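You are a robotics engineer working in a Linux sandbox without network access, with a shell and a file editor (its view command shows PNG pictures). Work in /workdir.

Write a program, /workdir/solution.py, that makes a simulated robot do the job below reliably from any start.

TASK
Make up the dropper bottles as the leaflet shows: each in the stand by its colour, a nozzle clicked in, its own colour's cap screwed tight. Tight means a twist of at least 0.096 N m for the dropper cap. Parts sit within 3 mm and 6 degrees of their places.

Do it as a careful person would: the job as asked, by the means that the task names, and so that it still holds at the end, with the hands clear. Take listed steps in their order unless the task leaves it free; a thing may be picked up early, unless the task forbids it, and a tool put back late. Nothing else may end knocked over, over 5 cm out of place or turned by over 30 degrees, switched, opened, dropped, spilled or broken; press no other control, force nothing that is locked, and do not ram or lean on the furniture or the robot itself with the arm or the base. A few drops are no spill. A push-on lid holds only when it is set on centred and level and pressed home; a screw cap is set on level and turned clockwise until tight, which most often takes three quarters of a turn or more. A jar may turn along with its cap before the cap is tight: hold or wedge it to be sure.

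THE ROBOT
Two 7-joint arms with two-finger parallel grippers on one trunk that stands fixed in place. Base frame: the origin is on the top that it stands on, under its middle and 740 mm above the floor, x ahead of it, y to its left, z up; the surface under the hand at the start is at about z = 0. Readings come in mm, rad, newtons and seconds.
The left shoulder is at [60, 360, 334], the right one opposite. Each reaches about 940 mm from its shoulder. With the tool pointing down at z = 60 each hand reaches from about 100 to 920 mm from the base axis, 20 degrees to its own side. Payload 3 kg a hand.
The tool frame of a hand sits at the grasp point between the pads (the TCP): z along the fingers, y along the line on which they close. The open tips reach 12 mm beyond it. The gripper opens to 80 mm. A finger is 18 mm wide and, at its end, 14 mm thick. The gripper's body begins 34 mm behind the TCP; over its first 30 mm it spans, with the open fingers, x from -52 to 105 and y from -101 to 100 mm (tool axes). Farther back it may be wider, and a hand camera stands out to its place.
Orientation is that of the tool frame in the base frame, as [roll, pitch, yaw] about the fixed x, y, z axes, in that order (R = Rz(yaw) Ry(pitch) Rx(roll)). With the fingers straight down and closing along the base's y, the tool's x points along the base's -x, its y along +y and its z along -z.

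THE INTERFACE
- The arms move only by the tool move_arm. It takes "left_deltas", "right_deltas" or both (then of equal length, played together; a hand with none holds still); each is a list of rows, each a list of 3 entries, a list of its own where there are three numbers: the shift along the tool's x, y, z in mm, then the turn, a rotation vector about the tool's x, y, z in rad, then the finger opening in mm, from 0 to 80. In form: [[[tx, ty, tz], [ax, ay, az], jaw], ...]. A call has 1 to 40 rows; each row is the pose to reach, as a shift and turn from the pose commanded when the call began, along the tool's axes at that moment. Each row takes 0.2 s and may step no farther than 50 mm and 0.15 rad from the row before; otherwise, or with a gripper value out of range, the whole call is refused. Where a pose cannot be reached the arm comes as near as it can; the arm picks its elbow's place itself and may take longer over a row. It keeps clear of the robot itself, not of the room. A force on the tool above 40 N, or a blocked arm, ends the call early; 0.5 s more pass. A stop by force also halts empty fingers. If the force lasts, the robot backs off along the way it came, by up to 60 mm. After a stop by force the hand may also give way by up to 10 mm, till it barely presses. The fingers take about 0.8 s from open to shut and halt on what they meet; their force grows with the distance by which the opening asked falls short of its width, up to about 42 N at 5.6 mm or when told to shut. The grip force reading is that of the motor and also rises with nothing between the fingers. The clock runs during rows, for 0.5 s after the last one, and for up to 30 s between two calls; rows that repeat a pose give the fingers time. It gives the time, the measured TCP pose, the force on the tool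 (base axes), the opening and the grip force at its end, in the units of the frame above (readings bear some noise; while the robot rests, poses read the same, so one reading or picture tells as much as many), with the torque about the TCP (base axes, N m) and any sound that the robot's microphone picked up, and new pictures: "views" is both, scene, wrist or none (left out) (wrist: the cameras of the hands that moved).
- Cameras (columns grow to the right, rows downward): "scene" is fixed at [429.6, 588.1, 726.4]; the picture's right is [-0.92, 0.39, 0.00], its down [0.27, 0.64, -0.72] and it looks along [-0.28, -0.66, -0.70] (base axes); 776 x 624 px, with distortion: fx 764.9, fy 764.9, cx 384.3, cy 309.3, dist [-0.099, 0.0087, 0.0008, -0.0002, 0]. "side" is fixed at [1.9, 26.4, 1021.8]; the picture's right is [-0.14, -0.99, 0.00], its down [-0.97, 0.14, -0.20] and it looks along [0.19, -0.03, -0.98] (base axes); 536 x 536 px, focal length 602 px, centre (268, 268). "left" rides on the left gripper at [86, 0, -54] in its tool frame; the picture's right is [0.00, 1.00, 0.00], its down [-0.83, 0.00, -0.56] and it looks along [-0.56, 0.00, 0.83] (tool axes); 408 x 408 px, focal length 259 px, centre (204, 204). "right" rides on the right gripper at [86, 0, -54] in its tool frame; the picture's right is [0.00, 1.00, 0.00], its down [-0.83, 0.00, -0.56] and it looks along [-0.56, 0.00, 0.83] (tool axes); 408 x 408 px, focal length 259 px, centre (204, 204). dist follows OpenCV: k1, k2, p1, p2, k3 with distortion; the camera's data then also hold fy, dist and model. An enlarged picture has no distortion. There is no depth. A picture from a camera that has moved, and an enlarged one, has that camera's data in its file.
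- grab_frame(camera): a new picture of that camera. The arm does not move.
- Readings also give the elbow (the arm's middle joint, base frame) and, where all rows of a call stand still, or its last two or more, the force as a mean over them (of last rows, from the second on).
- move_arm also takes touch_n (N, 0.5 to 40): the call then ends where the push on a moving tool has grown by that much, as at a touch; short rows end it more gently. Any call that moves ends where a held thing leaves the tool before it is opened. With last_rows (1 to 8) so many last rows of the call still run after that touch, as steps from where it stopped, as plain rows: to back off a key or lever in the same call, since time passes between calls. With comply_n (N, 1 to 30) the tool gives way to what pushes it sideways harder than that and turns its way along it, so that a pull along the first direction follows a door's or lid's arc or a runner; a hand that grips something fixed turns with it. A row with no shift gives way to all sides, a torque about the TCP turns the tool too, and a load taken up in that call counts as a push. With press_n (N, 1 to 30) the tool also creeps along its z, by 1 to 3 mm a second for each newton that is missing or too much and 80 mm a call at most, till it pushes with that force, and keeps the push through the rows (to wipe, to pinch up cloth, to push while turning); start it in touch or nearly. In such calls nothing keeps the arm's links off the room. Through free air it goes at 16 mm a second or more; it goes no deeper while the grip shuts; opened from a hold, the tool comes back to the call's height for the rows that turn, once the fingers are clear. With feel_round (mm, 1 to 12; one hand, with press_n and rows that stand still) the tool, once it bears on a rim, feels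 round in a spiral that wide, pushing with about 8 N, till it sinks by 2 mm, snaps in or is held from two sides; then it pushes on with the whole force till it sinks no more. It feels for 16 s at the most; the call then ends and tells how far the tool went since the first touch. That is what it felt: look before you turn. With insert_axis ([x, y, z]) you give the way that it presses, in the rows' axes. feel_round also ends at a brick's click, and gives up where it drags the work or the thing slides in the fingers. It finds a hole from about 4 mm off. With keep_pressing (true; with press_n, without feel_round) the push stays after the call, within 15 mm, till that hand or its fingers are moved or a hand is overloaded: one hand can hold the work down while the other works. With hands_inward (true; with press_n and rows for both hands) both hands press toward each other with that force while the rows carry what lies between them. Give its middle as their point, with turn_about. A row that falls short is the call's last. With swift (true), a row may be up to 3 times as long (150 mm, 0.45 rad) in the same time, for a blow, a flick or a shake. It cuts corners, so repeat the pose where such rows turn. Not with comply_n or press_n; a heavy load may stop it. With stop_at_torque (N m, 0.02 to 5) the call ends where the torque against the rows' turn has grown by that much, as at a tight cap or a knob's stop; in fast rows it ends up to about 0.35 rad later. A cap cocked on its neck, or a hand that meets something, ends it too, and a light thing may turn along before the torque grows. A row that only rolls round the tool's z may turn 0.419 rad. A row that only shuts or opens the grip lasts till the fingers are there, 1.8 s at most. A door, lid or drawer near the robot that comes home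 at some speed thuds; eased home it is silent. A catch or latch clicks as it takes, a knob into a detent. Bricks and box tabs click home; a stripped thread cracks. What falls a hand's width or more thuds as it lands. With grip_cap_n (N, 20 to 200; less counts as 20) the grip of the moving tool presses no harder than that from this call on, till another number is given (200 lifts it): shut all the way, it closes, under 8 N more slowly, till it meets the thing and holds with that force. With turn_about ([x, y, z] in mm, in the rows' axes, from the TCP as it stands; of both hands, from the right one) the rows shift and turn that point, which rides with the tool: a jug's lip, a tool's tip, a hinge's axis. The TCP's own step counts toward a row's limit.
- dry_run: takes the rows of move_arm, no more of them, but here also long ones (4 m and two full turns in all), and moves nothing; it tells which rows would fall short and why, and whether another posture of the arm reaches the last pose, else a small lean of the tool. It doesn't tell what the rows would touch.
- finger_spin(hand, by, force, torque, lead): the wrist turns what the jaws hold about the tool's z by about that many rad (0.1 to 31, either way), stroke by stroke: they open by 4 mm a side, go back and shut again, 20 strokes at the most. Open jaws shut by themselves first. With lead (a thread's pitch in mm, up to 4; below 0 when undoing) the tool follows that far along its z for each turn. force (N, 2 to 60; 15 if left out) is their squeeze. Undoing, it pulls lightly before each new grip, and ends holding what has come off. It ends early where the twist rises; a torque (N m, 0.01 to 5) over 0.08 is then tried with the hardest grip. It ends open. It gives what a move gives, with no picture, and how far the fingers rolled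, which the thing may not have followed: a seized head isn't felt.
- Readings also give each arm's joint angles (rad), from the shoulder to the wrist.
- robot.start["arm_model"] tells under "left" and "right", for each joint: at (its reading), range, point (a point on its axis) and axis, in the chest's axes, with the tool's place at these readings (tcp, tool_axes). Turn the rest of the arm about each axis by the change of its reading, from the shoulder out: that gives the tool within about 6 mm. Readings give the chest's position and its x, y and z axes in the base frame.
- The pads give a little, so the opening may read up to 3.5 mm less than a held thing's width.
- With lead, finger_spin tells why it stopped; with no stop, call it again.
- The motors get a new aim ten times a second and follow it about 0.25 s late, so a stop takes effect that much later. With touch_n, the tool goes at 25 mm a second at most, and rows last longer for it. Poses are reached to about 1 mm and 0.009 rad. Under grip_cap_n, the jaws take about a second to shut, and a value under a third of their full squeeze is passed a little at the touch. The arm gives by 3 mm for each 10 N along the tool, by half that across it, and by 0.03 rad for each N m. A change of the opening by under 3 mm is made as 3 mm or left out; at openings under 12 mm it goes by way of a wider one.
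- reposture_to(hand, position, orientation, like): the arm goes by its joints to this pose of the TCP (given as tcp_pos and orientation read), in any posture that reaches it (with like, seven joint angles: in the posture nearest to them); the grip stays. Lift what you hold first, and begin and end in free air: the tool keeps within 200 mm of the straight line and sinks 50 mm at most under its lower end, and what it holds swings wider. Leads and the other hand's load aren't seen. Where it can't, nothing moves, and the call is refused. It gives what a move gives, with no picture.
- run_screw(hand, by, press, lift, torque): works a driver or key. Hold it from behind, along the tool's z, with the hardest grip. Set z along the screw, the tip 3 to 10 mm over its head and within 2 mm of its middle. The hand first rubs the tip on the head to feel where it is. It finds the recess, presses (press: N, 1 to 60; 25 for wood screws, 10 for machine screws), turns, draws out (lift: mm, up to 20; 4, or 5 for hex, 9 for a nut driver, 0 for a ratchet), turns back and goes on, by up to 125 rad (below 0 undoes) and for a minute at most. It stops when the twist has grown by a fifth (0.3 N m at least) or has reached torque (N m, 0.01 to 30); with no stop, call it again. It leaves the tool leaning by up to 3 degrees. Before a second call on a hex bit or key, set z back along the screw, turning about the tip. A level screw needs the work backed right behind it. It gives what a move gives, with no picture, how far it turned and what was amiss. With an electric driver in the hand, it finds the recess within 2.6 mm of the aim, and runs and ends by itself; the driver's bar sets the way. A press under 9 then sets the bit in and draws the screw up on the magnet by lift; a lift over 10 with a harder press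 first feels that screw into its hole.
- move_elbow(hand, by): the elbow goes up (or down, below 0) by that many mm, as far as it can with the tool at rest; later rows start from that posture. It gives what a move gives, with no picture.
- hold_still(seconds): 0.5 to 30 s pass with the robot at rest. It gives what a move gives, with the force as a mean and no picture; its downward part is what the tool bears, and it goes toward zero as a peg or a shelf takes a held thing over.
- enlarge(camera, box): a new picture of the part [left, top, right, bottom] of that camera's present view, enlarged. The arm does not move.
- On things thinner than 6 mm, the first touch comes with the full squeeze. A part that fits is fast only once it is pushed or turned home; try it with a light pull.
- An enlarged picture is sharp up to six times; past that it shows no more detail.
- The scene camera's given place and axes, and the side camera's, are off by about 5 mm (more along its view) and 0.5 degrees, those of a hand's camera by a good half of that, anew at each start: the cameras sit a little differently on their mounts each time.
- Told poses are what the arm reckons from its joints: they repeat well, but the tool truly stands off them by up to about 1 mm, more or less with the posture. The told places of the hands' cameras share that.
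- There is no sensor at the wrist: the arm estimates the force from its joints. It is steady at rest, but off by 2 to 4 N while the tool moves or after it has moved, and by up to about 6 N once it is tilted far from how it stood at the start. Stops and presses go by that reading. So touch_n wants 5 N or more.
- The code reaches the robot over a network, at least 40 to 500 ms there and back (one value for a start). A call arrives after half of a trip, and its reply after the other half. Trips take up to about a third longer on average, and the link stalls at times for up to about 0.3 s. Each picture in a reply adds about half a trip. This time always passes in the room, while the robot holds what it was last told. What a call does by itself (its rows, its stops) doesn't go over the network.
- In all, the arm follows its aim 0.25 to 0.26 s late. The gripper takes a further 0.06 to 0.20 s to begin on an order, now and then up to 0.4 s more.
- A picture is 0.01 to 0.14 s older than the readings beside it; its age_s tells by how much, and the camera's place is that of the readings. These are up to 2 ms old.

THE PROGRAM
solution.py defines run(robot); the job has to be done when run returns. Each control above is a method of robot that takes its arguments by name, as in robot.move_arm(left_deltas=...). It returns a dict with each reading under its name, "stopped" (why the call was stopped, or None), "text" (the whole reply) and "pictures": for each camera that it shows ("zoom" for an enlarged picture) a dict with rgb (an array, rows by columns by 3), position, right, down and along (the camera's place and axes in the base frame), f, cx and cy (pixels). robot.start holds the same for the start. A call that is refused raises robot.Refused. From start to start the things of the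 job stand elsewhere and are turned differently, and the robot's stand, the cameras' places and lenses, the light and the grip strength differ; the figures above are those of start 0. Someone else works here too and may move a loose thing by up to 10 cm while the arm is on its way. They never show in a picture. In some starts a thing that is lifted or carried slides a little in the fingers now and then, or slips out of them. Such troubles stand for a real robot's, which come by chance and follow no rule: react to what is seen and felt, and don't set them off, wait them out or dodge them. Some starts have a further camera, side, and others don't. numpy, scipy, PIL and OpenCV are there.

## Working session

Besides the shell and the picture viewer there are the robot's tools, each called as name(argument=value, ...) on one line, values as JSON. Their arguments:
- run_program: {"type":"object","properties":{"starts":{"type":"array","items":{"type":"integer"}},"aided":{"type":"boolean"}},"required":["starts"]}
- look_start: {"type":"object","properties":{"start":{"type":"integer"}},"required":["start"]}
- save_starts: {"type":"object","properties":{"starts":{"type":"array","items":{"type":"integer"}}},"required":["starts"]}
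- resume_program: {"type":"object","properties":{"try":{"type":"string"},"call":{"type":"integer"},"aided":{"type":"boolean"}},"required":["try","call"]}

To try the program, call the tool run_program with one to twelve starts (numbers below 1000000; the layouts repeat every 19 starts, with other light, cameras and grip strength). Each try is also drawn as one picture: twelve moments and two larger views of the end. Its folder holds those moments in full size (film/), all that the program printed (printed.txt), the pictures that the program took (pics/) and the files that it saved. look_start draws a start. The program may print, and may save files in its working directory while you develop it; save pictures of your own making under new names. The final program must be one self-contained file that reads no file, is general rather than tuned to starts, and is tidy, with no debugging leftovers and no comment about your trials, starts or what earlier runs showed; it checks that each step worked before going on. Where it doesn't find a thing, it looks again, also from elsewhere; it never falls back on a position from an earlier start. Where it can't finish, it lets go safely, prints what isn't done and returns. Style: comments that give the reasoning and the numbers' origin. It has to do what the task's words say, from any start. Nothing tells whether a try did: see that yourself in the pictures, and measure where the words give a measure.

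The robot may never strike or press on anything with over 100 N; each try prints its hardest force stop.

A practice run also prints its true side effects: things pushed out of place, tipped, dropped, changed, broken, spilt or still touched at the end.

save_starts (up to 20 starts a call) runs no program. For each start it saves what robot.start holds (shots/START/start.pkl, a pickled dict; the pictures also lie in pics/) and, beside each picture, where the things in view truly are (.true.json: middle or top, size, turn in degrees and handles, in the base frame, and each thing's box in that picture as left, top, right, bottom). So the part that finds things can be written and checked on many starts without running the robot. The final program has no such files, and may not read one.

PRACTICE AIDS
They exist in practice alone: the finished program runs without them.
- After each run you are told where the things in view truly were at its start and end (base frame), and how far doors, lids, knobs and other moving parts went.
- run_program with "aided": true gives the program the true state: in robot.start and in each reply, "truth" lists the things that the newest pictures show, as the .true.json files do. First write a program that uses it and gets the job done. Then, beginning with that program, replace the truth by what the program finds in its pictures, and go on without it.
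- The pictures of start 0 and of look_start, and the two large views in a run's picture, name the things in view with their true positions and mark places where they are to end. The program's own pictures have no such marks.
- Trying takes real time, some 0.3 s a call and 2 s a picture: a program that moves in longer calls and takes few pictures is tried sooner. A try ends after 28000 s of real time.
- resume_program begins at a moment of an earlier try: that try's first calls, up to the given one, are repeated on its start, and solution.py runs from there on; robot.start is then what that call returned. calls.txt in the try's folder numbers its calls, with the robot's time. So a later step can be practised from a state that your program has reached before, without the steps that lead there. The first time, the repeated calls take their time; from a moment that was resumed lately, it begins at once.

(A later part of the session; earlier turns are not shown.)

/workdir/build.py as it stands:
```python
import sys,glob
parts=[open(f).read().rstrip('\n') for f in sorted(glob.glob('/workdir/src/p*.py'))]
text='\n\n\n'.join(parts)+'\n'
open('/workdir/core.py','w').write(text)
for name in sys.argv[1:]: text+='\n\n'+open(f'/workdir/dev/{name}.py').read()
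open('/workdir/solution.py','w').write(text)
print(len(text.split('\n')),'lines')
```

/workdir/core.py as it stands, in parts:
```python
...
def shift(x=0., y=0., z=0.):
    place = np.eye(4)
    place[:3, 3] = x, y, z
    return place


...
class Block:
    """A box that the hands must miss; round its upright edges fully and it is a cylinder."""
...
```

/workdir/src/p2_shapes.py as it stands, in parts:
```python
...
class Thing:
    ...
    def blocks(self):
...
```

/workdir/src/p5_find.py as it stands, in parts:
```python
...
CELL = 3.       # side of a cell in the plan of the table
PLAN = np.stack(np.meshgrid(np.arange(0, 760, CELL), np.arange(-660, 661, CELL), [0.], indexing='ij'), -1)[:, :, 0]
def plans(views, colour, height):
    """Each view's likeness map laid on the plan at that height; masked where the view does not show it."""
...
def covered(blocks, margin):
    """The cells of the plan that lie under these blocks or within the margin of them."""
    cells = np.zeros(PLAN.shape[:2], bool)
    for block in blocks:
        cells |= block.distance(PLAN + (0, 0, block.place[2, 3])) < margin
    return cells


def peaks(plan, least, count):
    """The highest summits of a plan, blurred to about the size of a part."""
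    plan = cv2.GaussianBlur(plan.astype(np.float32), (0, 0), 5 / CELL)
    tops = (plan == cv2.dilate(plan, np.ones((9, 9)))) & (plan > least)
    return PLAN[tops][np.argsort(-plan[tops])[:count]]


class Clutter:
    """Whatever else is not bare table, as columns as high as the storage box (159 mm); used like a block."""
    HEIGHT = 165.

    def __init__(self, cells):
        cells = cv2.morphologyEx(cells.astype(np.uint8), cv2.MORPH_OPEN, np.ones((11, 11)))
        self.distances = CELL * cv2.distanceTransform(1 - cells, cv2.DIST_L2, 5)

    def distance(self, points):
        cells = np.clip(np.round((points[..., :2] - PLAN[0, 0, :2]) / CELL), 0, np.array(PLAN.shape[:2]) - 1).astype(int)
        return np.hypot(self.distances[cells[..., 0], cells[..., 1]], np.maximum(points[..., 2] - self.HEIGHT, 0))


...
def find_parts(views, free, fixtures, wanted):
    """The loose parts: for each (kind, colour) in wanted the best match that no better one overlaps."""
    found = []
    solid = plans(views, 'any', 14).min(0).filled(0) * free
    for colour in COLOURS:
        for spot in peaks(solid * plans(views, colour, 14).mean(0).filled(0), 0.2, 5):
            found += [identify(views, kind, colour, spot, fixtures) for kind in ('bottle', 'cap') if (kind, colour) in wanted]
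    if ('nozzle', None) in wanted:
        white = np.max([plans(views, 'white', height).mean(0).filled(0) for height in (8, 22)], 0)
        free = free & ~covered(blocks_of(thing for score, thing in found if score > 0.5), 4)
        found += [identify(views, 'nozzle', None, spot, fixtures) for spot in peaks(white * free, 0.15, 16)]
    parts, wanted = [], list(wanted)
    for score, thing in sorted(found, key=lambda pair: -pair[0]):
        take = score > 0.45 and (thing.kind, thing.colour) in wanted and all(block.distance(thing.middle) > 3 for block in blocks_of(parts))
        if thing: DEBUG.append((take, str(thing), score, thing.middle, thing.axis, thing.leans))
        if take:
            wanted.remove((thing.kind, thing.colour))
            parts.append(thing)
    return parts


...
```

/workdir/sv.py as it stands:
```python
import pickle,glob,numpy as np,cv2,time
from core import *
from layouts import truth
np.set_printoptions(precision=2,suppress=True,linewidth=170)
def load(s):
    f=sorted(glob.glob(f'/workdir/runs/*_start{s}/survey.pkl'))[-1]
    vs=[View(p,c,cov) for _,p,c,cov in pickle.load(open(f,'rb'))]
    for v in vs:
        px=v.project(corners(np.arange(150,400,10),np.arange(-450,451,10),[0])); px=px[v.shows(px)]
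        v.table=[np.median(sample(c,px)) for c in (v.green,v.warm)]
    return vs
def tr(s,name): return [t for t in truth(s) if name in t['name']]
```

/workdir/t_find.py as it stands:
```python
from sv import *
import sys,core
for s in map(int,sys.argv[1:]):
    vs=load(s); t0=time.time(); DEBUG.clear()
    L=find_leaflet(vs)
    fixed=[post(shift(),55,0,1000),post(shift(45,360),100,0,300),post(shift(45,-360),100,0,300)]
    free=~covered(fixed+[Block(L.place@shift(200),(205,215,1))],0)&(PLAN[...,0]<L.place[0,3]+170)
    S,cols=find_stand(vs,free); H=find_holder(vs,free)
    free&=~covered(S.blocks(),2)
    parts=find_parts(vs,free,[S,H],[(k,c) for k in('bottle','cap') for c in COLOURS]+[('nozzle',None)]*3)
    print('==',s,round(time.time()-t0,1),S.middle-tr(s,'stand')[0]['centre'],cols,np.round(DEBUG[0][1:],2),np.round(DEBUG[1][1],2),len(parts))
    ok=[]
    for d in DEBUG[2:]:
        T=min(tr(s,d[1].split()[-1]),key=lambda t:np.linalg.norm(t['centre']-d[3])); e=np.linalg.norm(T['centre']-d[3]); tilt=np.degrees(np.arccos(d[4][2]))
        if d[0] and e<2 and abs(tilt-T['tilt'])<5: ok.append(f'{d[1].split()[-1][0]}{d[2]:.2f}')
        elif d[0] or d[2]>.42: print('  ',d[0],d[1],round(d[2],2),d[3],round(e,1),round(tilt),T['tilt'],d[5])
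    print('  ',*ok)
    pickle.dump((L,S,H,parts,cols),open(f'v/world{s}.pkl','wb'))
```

```bash
cd /workdir && python - <<'E'
s=open('src/p5_find.py').read()
s=s.replace("cv2.MORPH_OPEN, np.ones((11, 11)))","cv2.MORPH_OPEN,\n                                 cv2.getStructuringElement(cv2.MORPH_ELLIPSE, (19, 19)))")
open('src/p5_find.py','w').write(s)
s=open('t_find.py').read()
s=s.replace("    free&=~covered(S.blocks(),2)\n","""    C=Clutter((plans(vs,'any',0).min(0).filled(1)>.4)&~covered(S.blocks()+H.blocks()+[Block(L.place@shift(200),(210,220,1))],8))
    free&=~covered(S.blocks(),2)&(C.distances>9)
    white=np.max([plans(vs,'white',h).mean(0).filled(0) for h in (8,22)],0)
    IM.append((np.dstack([white*free,white,white*free*.7+.3*(C.distances==0)])[::-1,::-1]*255).astype(np.uint8))
""").replace("(L,S,H,parts,cols)","(L,S,H,parts,cols,C)").replace("import sys,core","import sys,core\nIM=[]")
s+="if len(IM)>=4: cv2.imwrite('v/a.jpg',np.vstack([np.hstack(IM[k:k+4]) for k in range(0,len(IM)-3,4)]))\n"
open('t_find.py','w').write(s)
E
python build.py; python t_find.py 0 1 2 3 4 5 6 7 8 9 10 11
```

```text
946 lines
== 0 7.9 [-1.21 -1.31  0.  ] ['red', 'yellow', 'blue'] [0.98 0.91] 0.87 6
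   False blue bottle 0.47 [ 251.06 -274.94   38.7 ] 314.1 1 0 False
   c0.92 c0.80 c0.76 b0.74 b0.69 b0.60
== 1 8.8 [ 0.23 -0.18  0.  ] ['red', 'yellow', 'blue'] [0.99 0.99] 0.93 6
   False blue bottle 0.75 [122.36  53.33  39.57] 1.5 0 0 False
   False blue bottle 0.42 [ 221.84 -270.55   38.73] 326.8 2 0 False
   c0.91 b0.75 c0.75 c0.74 b0.69 b0.62
== 2 8.4 [0.44 0.58 0.  ] ['red', 'yellow', 'blue'] [0.98 0.99] 0.95 6
   False blue cap 0.52 [686.81 288.25  12.97] 653.6 90 90 False
   False blue bottle 0.5 [657.93 294.89  16.76] 245.6 90 0 False
   False yellow bottle 0.45 [ 275.37 -301.75   38.84] 335.3 1 0 False
   False blue bottle 0.43 [569.03 341.42  16.81] 201.3 90 0 False
   c0.88 c0.80 b0.73 c0.72 b0.71 b0.63
== 3 8.9 [ 0.09 -0.29 -0.  ] ['red', 'yellow', 'blue'] [0.99 0.99] 0.98 6
   False red bottle 0.71 [95.82 79.08 38.84] 0.9 1 0 False
   False blue bottle 0.44 [622.81 295.02  16.78] 358.5 90 0 False
   False blue cap 0.43 [609.78 292.43  21.49] 574.8 0 90 False
   c0.93 b0.79 c0.77 b0.71 c0.71 b0.65
== 4 9.8 [-1.07  0.22  0.  ] ['red', 'yellow', 'blue'] [0.98 0.99] 0.98 9
   False red bottle 0.72 [144.86 208.67  39.64] 0.7 0 0 False
   False nozzle 0.44 [514.04 362.73   6.23] 556.5 105 59 False
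   False nozzle 0.42 [478.84 393.25   6.15] 563.7 105 59 False
   c0.90 n0.90 n0.90 c0.88 n0.78 c0.76 b0.73 b0.72 b0.62
== 5 8.8 [ 0.73 -0.62  0.  ] ['red', 'yellow', 'blue'] [0.99 0.99] 0.99 9
   False blue bottle 0.82 [327.91 301.38  38.49] 0.6 1 0 False
   False yellow bottle 0.66 [248.84 343.82  38.58] 0.5 0 0 False
   False nozzle 0.45 [523.81 494.71   6.22] 534.9 105 104 False
   False red bottle 0.44 [ 481.26 -125.04   38.78] 284.4 0 0 False
   False blue cap 0.43 [621.02 427.47  13.02] 570.4 90 90 False
   c0.93 c0.91 n0.90 n0.90 n0.88 b0.82 b0.81 c0.73 b0.67
== 6 8.0 [-0.18  0.39  0.  ] ['red', 'yellow', 'blue'] [0.98 0.93] 0.91 6
   False red bottle 0.71 [ 89.82 155.63  39.21] 0.5 0 0 False
   False red bottle 0.52 [ 477.3  -326.92   38.74] 404.2 1 0 False
   False blue bottle 0.5 [626.05 294.48  16.81] 209.9 90 0 False
   False blue cap 0.47 [638.2  287.92  12.96] 634.0 90 90 False
   c0.87 c0.80 b0.79 b0.72 c0.69 b0.64
== 7 8.6 [0.78 0.07 0.  ] ['red', 'yellow', 'blue'] [0.99 0.99] 0.91 6
   False blue bottle 0.75 [233.61 210.87  38.3 ] 2.0 0 0 False
   False red bottle 0.74 [404.36 207.46  38.12] 1.7 1 0 False
   False yellow bottle 0.62 [342.56 149.7   38.21] 1.8 0 0 False
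   False blue bottle 0.45 [ 244.87 -198.23   38.48] 218.7 1 0 False
   False red bottle 0.44 [ 369.13 -283.04   38.69] 308.2 0 0 False
   False yellow bottle 0.42 [ 237.46 -271.68   38.62] 291.8 1 0 False
   c0.77 c0.75 b0.75 b0.74 c0.73 b0.63
== 8 11.1 [0.79 0.12 0.  ] ['red', 'yellow', 'blue'] [0.99 0.99] 0.93 9
   False blue bottle 0.8 [271.52 263.93  38.75] 0.5 0 0 False
   True nozzle 0.74 [355.44 -52.97   6.15] 0.5 100 106 True
   False red bottle 0.67 [171.31 192.58  39.85] 1.0 1 0 False
   False yellow bottle 0.61 [405.14 269.5   38.88] 1.0 1 0 False
   False yellow bottle 0.57 [406.01 269.56  38.65] 0.7 1 0 False
   n0.93 c0.92 n0.88 c0.88 b0.81 c0.74 b0.67 b0.61
== 9 8.0 [1.39 0.11 0.  ] ['red', 'yellow', 'blue'] [0.99 0.99] 0.96 6
   False red bottle 0.77 [216.32 211.13  39.25] 0.4 0 0 False
   c0.91 c0.83 c0.82 b0.80 b0.77 b0.64
== 10 8.4 [0.58 0.37 0.  ] ['red', 'yellow', 'blue'] [0.98 0.99] 0.96 6
   True yellow cap 0.79 [ 372.44 -329.92   12.48] 2.1 90 90 False
   False blue bottle 0.76 [212.36  80.12  37.64] 1.7 1 0 False
   False yellow bottle 0.69 [269.47 212.4   37.46] 1.7 1 0 False
   False red bottle 0.68 [270.92 301.49  38.42] 0.8 1 0 False
   False red cap 0.43 [277.19 297.9   21.71] 442.7 0 90 False
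   False blue cap 0.43 [649.01 287.97  12.99] 615.3 90 90 False
   False blue bottle 0.42 [626.02 294.7   16.82] 355.8 90 0 False
   False red bottle 0.42 [ 247.94 -279.52   39.18] 325.1 2 0 False
   c0.81 b0.76 c0.75 b0.69 b0.68
== 11 8.8 [1.66 0.34 0.  ] ['red', 'yellow', 'blue'] [0.99 0.99] 0.98 9
   True red cap 0.85 [ 529.71 -289.73   11.27] 2.5 90 90 False
   False blue bottle 0.81 [256.17 145.64  38.47] 1.4 0 0 False
   False red bottle 0.75 [186.5  174.55  38.83] 1.6 0 0 False
   False nozzle 0.49 [530.41 494.6    6.22] 583.9 105 105 False
   False nozzle 0.43 [521.18 103.36   6.25] 208.1 105 105 False
   c0.95 n0.94 n0.90 n0.83 b0.81 b0.75 c0.74 b0.66
```

View /workdir/v/a.jpg

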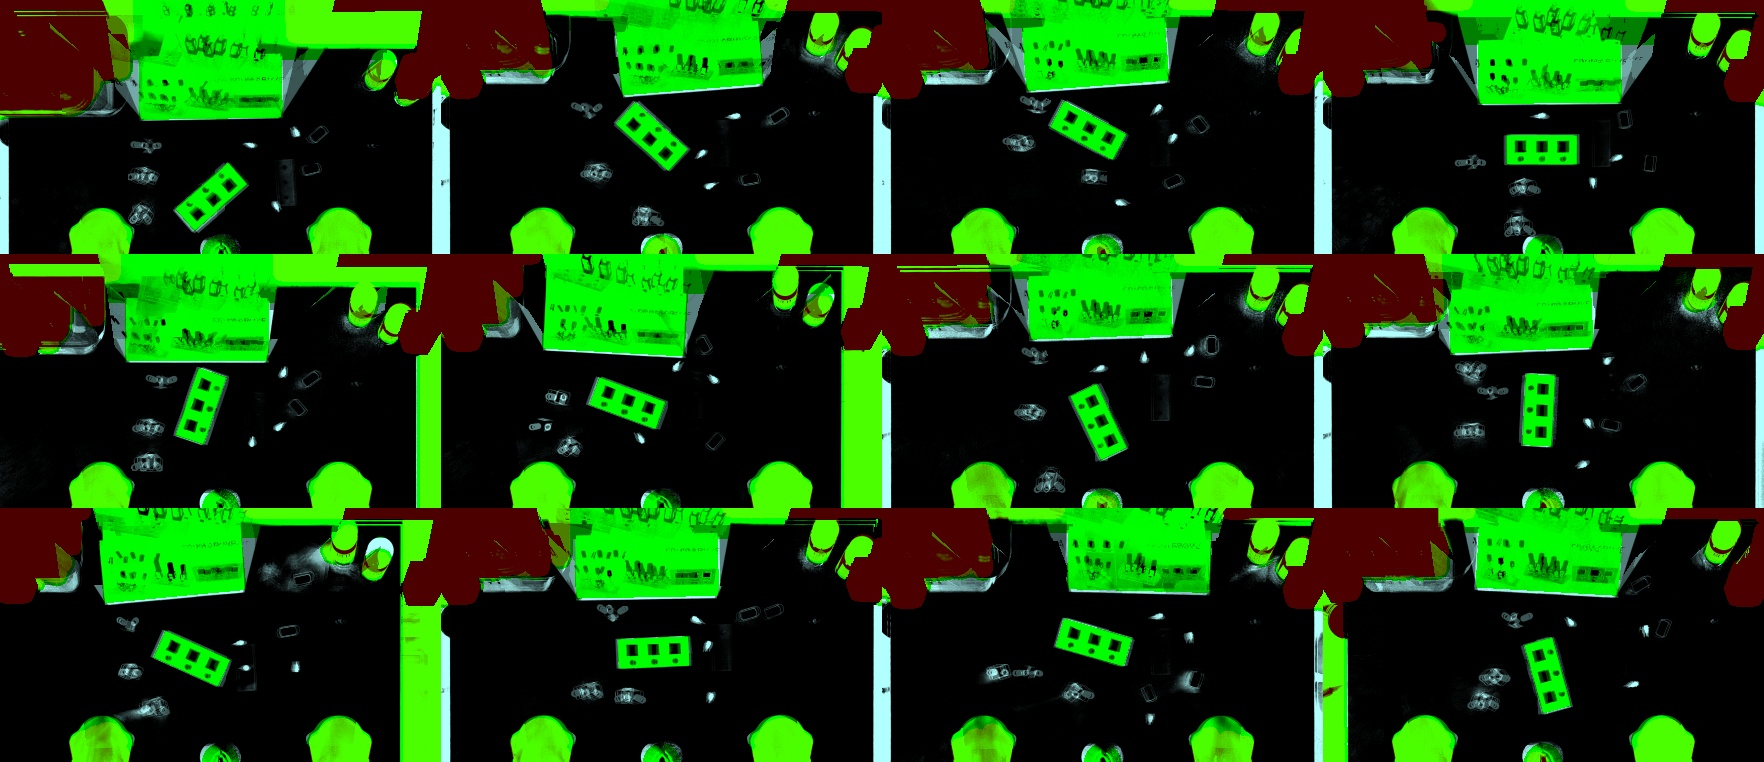

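```bash
cd /workdir && python - <<'E'
s=open('src/p5_find.py').read()
old=s[s.index('def peaks'):s.index('class Clutter')]
s=s.replace(old,'''def peaks(plan, free, count):
    """The plan's clearest spots of a part's size among the free cells. Stripes of 57 mm or more are none."""
    plan = cv2.GaussianBlur(plan.astype(np.float32), (0, 0), 4 / CELL)
    plan = plan - np.maximum(*(cv2.morphologyEx(plan, cv2.MORPH_OPEN, np.ones(line)) for line in ((1, 25), (25, 1))))
    tops = (plan == cv2.dilate(plan, np.ones((9, 9)))) & (plan > 0.12) & free
    return PLAN[tops][np.argsort(-plan[tops])[:count]]


''')
s=s.replace("solid = plans(views, 'any', 14).min(0).filled(0) * free","solid = plans(views, 'any', 14).min(0).filled(0)")
s=s.replace(".filled(0), 0.2, 5)",".filled(0), free, 4)").replace("peaks(white * free, 0.15, 16)","peaks(white, free, 12)")
open('src/p5_find.py','w').write(s)
s=open('t_find.py').read()
s=s.replace("C=Clutter((plans(vs,'any',0).min(0).filled(1)>.4)&~covered(S.blocks()+H.blocks()+[Block(L.place@shift(200),(210,220,1))],8))","C=Clutter((plans(vs,'any',0).min(0).filled(1)>.4)&~covered(S.blocks()+H.blocks()+[Block(L.place@shift(200),(210,220,1))],8)|(plans(vs,'blue',155).min(0).filled(0)>.4))")
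s=s.replace("elif d[0] or d[2]>.42","elif d[0] or d[2]>.45 and e>4")
open('t_find.py','w').write(s)
E
python build.py; python t_find.py 0 1 2 3 4 5 6 7 8 9 10 11
```

```text
947 lines
== 0 8.6 [-1.21 -1.31  0.  ] ['red', 'yellow', 'blue'] [0.98 0.91] 0.87 9
   False blue bottle 0.47 [ 251.06 -274.94   38.7 ] 314.1 1 0 False
   c0.92 n0.85 c0.80 c0.76 n0.76 n0.74 b0.73 b0.69 b0.60
== 1 9.4 [ 0.23 -0.18  0.  ] ['red', 'yellow', 'blue'] [0.99 0.99] 0.93 9
   c0.89 n0.80 n0.80 n0.78 b0.75 c0.74 c0.74 b0.70 b0.62
== 2 9.5 [0.44 0.58 0.  ] ['red', 'yellow', 'blue'] [0.98 0.99] 0.95 9
   False nozzle 0.46 [ 493.8  -651.86    6.24] 465.9 105 105 False
   c0.88 n0.85 n0.81 c0.80 n0.74 b0.73 c0.72 b0.71 b0.63
== 3 9.1 [ 0.09 -0.29 -0.  ] ['red', 'yellow', 'blue'] [0.99 0.99] 0.98 9
   c0.93 n0.80 b0.79 n0.78 c0.77 n0.74 b0.71 c0.66 b0.65
== 4 9.4 [-1.07  0.22  0.  ] ['red', 'yellow', 'blue'] [0.98 0.99] 0.98 9
   c0.90 n0.90 n0.90 c0.88 n0.78 c0.76 b0.73 b0.72 b0.62
== 5 7.7 [ 0.73 -0.62  0.  ] ['red', 'yellow', 'blue'] [0.99 0.99] 0.99 9
   c0.92 c0.90 n0.90 n0.90 n0.88 b0.82 b0.81 c0.73 b0.67
== 6 9.1 [-0.18  0.39  0.  ] ['red', 'yellow', 'blue'] [0.98 0.93] 0.91 9
   False red bottle 0.56 [ 478.8  -333.94   38.7 ] 410.9 1 0 False
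   False blue bottle 0.49 [623.05 294.59  16.78] 207.3 90 0 False
   False blue cap 0.46 [638.83 287.95  13.  ] 634.1 90 90 False
   c0.86 c0.81 b0.79 n0.79 n0.75 b0.73 n0.72 c0.69 b0.64
== 7 11.0 [0.78 0.07 0.  ] ['red', 'yellow', 'blue'] [0.99 0.99] 0.91 9
   True nozzle 0.64 [ 436.25 -190.15   31.71] 5.8 0 0 False
   False nozzle 0.48 [186.33 -12.64   7.88] 121.2 136 104 True
   False nozzle 0.45 [  5.99 -47.27   6.21] 135.7 106 104 False
   c0.88 n0.87 c0.77 n0.76 b0.75 b0.74 c0.73 b0.63
== 8 10.0 [0.79 0.12 0.  ] ['red', 'yellow', 'blue'] [0.99 0.99] 0.93 9
   True nozzle 0.74 [355.44 -52.97   6.15] 0.5 100 106 True
   n0.93 c0.92 n0.88 c0.88 b0.81 c0.74 b0.67 b0.61
== 9 9.3 [1.39 0.11 0.  ] ['red', 'yellow', 'blue'] [0.99 0.99] 0.96 9
   False nozzle 0.62 [369.6  -42.01   9.18] 84.2 119 104 True
   c0.91 n0.91 n0.84 n0.84 c0.83 c0.81 b0.81 b0.77 b0.64
== 10 8.8 [0.58 0.37 0.  ] ['red', 'yellow', 'blue'] [0.98 0.99] 0.96 9
   True yellow cap 0.77 [ 372.48 -329.88   12.52] 2.0 90 90 False
   False nozzle 0.52 [486.7  658.03   6.24] 823.5 105 105 False
   c0.81 n0.76 b0.76 n0.75 c0.75 n0.73 b0.68 b0.68
== 11 8.7 [1.66 0.34 0.  ] ['red', 'yellow', 'blue'] [0.99 0.99] 0.98 9
   True red cap 0.85 [ 529.71 -289.73   11.27] 2.5 90 90 False
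   c0.96 n0.94 n0.90 n0.83 b0.81 b0.75 c0.73 b0.65
```

View /workdir/v/a.jpg

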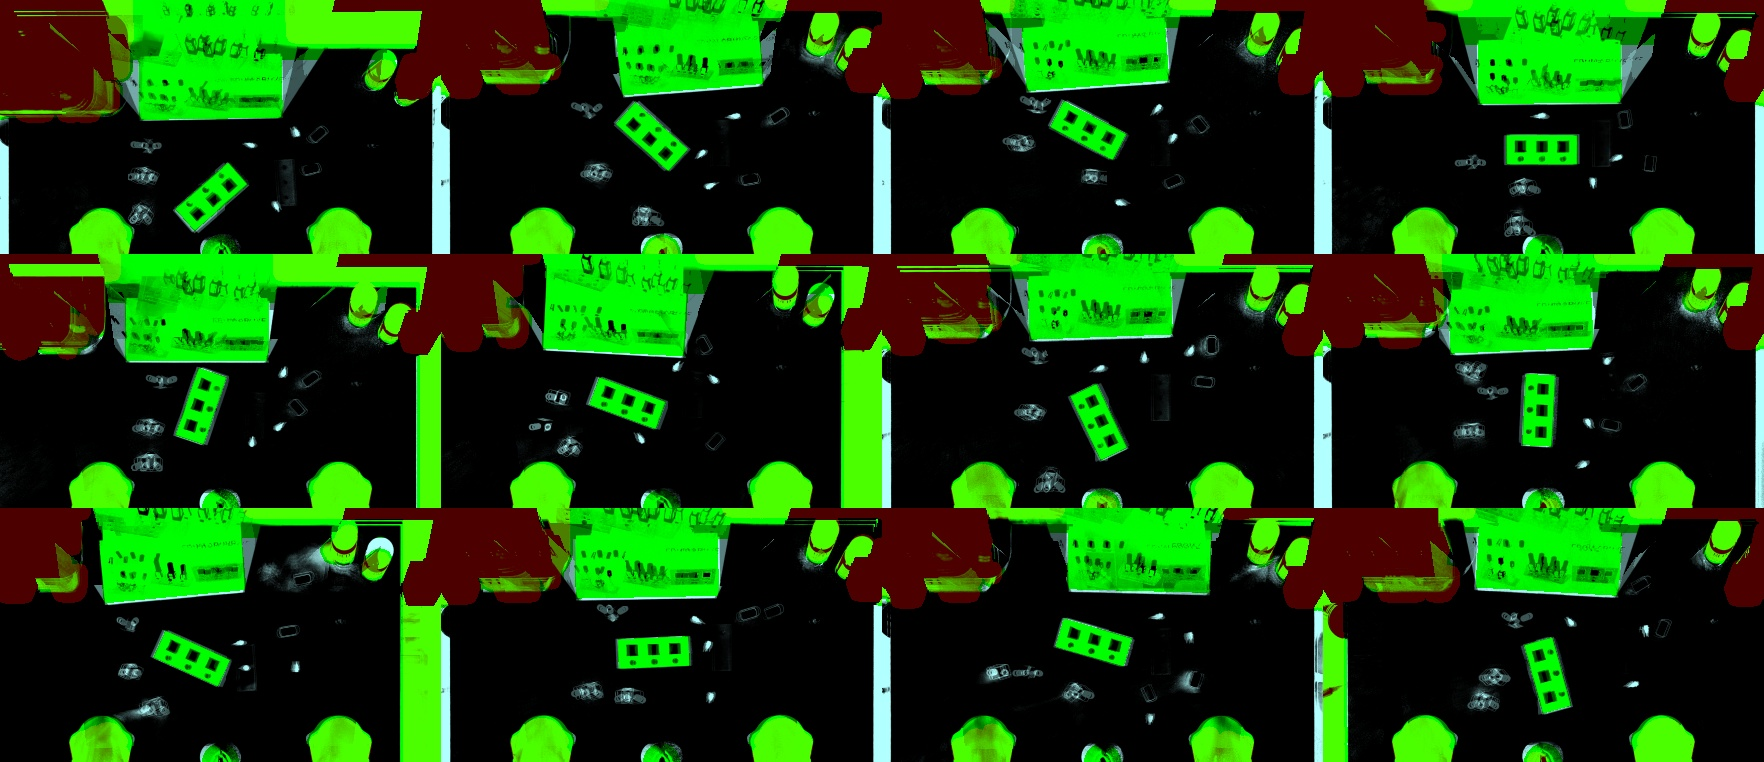

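```bash
cd /workdir && ls runs/008_start1/*.jpg runs/007_start1/*.jpg | head -60; ls runs/008_start1/pics | head -5; cat mont.py; python - <<'E'
import pickle
d=pickle.load(open('/workdir/runs/006_start3/log.pkl','rb')); print(type(d),len(d)); 
for x in d[:60]: print(str(x if not isinstance(x,(tuple,list,dict)) else [ (k if isinstance(k,str) else type(k).__name__) for k in x])[:100])
E
```

```text
runs/007_start1/fit001_stand.jpg
runs/008_start1/fit001_stand.jpg
runs/008_start1/fit002_bottle.jpg
runs/008_start1/fit003_heldb.jpg
runs/008_start1/fit004_neck.jpg
runs/008_start1/fit005_nozzle.jpg
runs/008_start1/fit006_nozzle.jpg
runs/008_start1/fit007_giver.jpg
runs/008_start1/fit008_offer.jpg
runs/008_start1/fit009_taken.jpg
runs/008_start1/fit010_inhand.jpg
runs/008_start1/fit011_neck.jpg
runs/008_start1/fit012_pressed.jpg
runs/008_start1/fit013_seated.jpg
runs/008_start1/fit014_cap.jpg
runs/008_start1/fit015_ends.jpg
runs/008_start1/fit016_cap.jpg
runs/008_start1/fit017_giver.jpg
runs/008_start1/fit018_offer.jpg
runs/008_start1/fit019_taken.jpg
runs/008_start1/fit020_inhand.jpg
runs/008_start1/fit021_capon.jpg
runs/008_start1/fit022_done.jpg
000_left.json
000_left.png
000_right.json
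000_right.png
000_scene.json
import sys,cv2,numpy as np,os
out,cols,size=sys.argv[1],int(sys.argv[2]),int(sys.argv[3]); ims=[]
for f in sys.argv[4:]:
    im=cv2.imread(f); h,w=im.shape[:2]
    parts=[im[:,k:k+h] for k in range(0,w,h)] if w%h==0 else [im]
    for p in parts:
        p=cv2.resize(p,(size,size*p.shape[0]//p.shape[1]),interpolation=cv2.INTER_AREA); c=np.zeros((size,size,3),np.uint8); c[:p.shape[0]]=p[:size]
        cv2.putText(c,os.path.basename(f)[:-4].replace('fit',''),(3,13),0,.45,(0,255,255),1); ims.append(c)
while len(ims)%cols: ims.append(ims[0]*0)
cv2.imwrite(out,np.vstack([np.hstack(ims[i:i+cols]) for i in range(0,len(ims),cols)]))
<class 'tuple'> 2
['dict', 'dict', 'dict', 'dict', 'dict', 'dict', 'dict', 'dict', 'dict', 'dict', 'dict', 'dict', 'di
['tuple', 'tuple', 'tuple', 'tuple', 'tuple', 'tuple', 'tuple', 'tuple', 'tuple', 'tuple', 'tuple', 
```

```bash
cd /workdir && R=runs/008_start1; python mont.py v/a.jpg 5 390 $R/fit002* $R/fit003* $R/fit004* $R/fit008* $R/fit010* $R/fit011* $R/fit013* $R/fit015* $R/fit020* $R/fit001* $R/fit022* $R/fit007*
```

```text
(no output)
```

View /workdir/v/a.jpg

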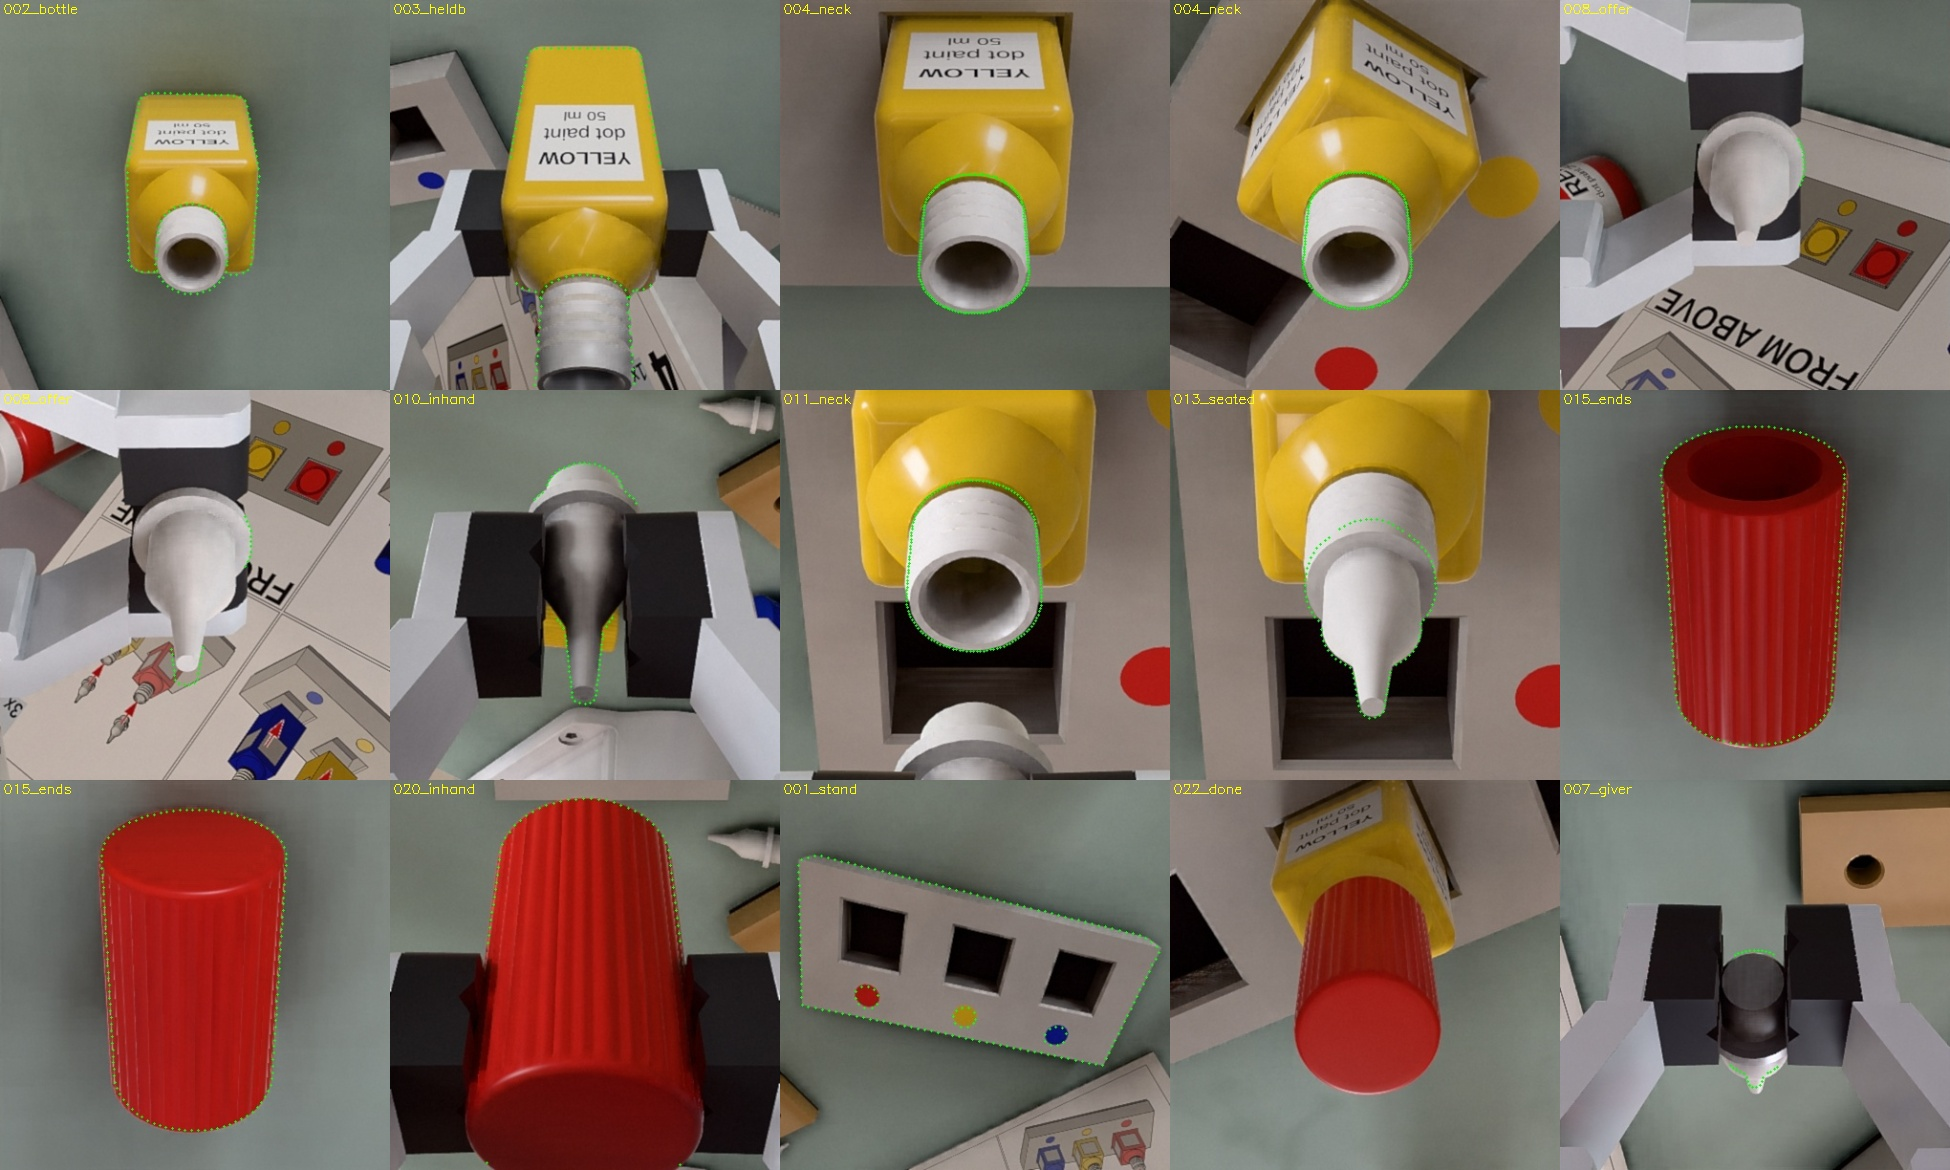

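```bash
cd /workdir && grep -E "^  z|heard|floor|neck|seated|inhand|offered|held" -A0 runs/008_start1/log.txt | cut -c1-170 | head -50; python - <<'E'
import pickle,numpy as np
R=pickle.load(open('/workdir/runs/016_start0/readings.pkl','rb')); print([k for k in R]); print(R['text'][:1500]); m=R['arm_model']['left']; print(np.round(m['range'],2).tolist(), np.round(m['point']).tolist(), np.round(m['axis'],2).tolist())
E
```

```text
held [[-0.    1.   -0.03 -0.62]
--
floor 3.700000000000003 [ 0.1  0.8 -0.5]
--
neck [-1.06  0.77  3.76] 0.4965986394557823 4
--
offered [[ 0.02  0.06  1.  ]
--
inhand [[ 0.05 -0.   -1.  ]
--
neck [-0.08 -0.19  0.  ] 0.48299319727891155 11
--
  z 9.233410797806727 [ 0.6 -1.   0.6] 10.8
--
  z 8.333410797806721 [ 0.9 -0.8  2.2] 10.8
--
  z 7.933410797806715 [ 0.2 -0.2  4. ] 10.8
--
  z 7.533410797806738 [0.2 0.2 5. ] 10.8
--
  z 7.433410797806715 [0.  0.5 6.4] 10.8
--
  z 6.733410797806727 [-0.3  0.7  8.2] 10.8
--
  z 6.733410797806727 [-0.4  1.   9.5] 10.8
--
  z 6.6327822038497715 [-2.  -0.2 11.2] 10.8
--
  z 6.032782203849777 [-2.2  0.  13.3] 10.8
--
  z 5.732782203849766 [-1.1  0.6 15.4] 10.8
--
  z 4.832782203849774 [-1.5  1.3 15.3] 10.8
--
  z 4.232872091513514 [-1.5  1.3 16.9] 10.8
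--
  z 4.232872091513514 [-2.   1.8 17.8] 10.8
--
  z 3.832382629147304 [-2.2  2.1 19.7] 10.8
--
  z 3.4323826291472983 [-2.3  2.5 22. ] 10.8
--
  z 3.3335284610592453 [-3.1  3.3 22.9] 10.8
--
176.7 l hold_still {'seconds': 0.5} p=[342.3, 33.4, 96.5] F=[-2.4, 2.2, 17.9] M=[-0.04, -0.04, 0.1] w=10.8 g=24.4  ['heard: snap']
  z -0.36647153894075757 [-2.4  2.2 17.9] 10.8
--
  z -0.4664715389407519 [-2.9  3.1 21.3] 10.8
--
  z -0.667617370852696 [-3.   2.6 23.1] 10.8
['stopped', 'text', 't', 'left_tcp_pos', 'left_orientation', 'left_contact_force', 'left_moment', 'left_grip_width', 'left_grasp_force', 'left_joint angles', 'left_elbow', 'right_tcp_pos', 'right_orientation', 'right_contact_force', 'right_moment', 'right_grip_width', 'right_grasp_force', 'right_joint angles', 'right_elbow', 'chest position', 'chest axes', 'pictures', 'arm_model', 'whole', "left joints allow a turn about the tool's z of", "right joints allow a turn about the tool's z of", 'left_mean force', 'right_mean force']
t: 40.3
left_tcp_pos: [350.0, 359.9, 400.0]
left_orientation: [3.142, -0.55, 3.141]
left_contact_force: [0.4, 0.1, 0.9]
left_moment: [-0.12, -0.14, -0.13]
left_grip_width: 79.8
left_grasp_force: 0.0
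left_joint angles: [0.005, -0.466, -0.005, 2.328, 0.0, 1.831, 0.002]
left_elbow: [-7.8, 360.9, 653.0]
right_tcp_pos: [349.6, -360.0, 399.8]
right_orientation: [3.14, -0.546, -3.141]
right_contact_force: [1.2, 0.0, -0.3]
right_moment: [0.19, 0.29, -0.06]
right_grip_width: 80.0
right_grasp_force: 0.1
right_joint angles: [0.002, -0.469, -0.002, 2.33, 0.0, 1.827, 0.0]
right_elbow: [-9.0, -359.9, 652.9]
chest position: [0.0, 0.1, 333.9]
chest axes: [[1.0, -0.0001, 0.0], [0.0001, 1.0, 0.0], [0.0, 0.0, 1.0]]
[[-2.86, 2.86], [-1.73, 1.73], [-2.86, 2.86], [0.1, 3.04], [-2.86, 2.86], [-0.58, 3.12], [-3.65, 2.08]] [[60.0, 360.0, 0.0], [60.0, 360.0, 0.0], [68.0, 357.0, 316.0], [141.0, 320.0, 314.0], [469.0, 156.0, 172.0], [469.0, 156.0, 172.0], [547.0, 116.0, 65.0]] [[0.0, 0.0, -1.0], [0.37, 0.93, 0.0], [-0.02, 0.01, -1.0], [0.45, 0.89, -0.0], [-0.75, 0.38, 0.55], [0.45, 0.89, -0.0], [0.0, -0.0, 1.0]]
```

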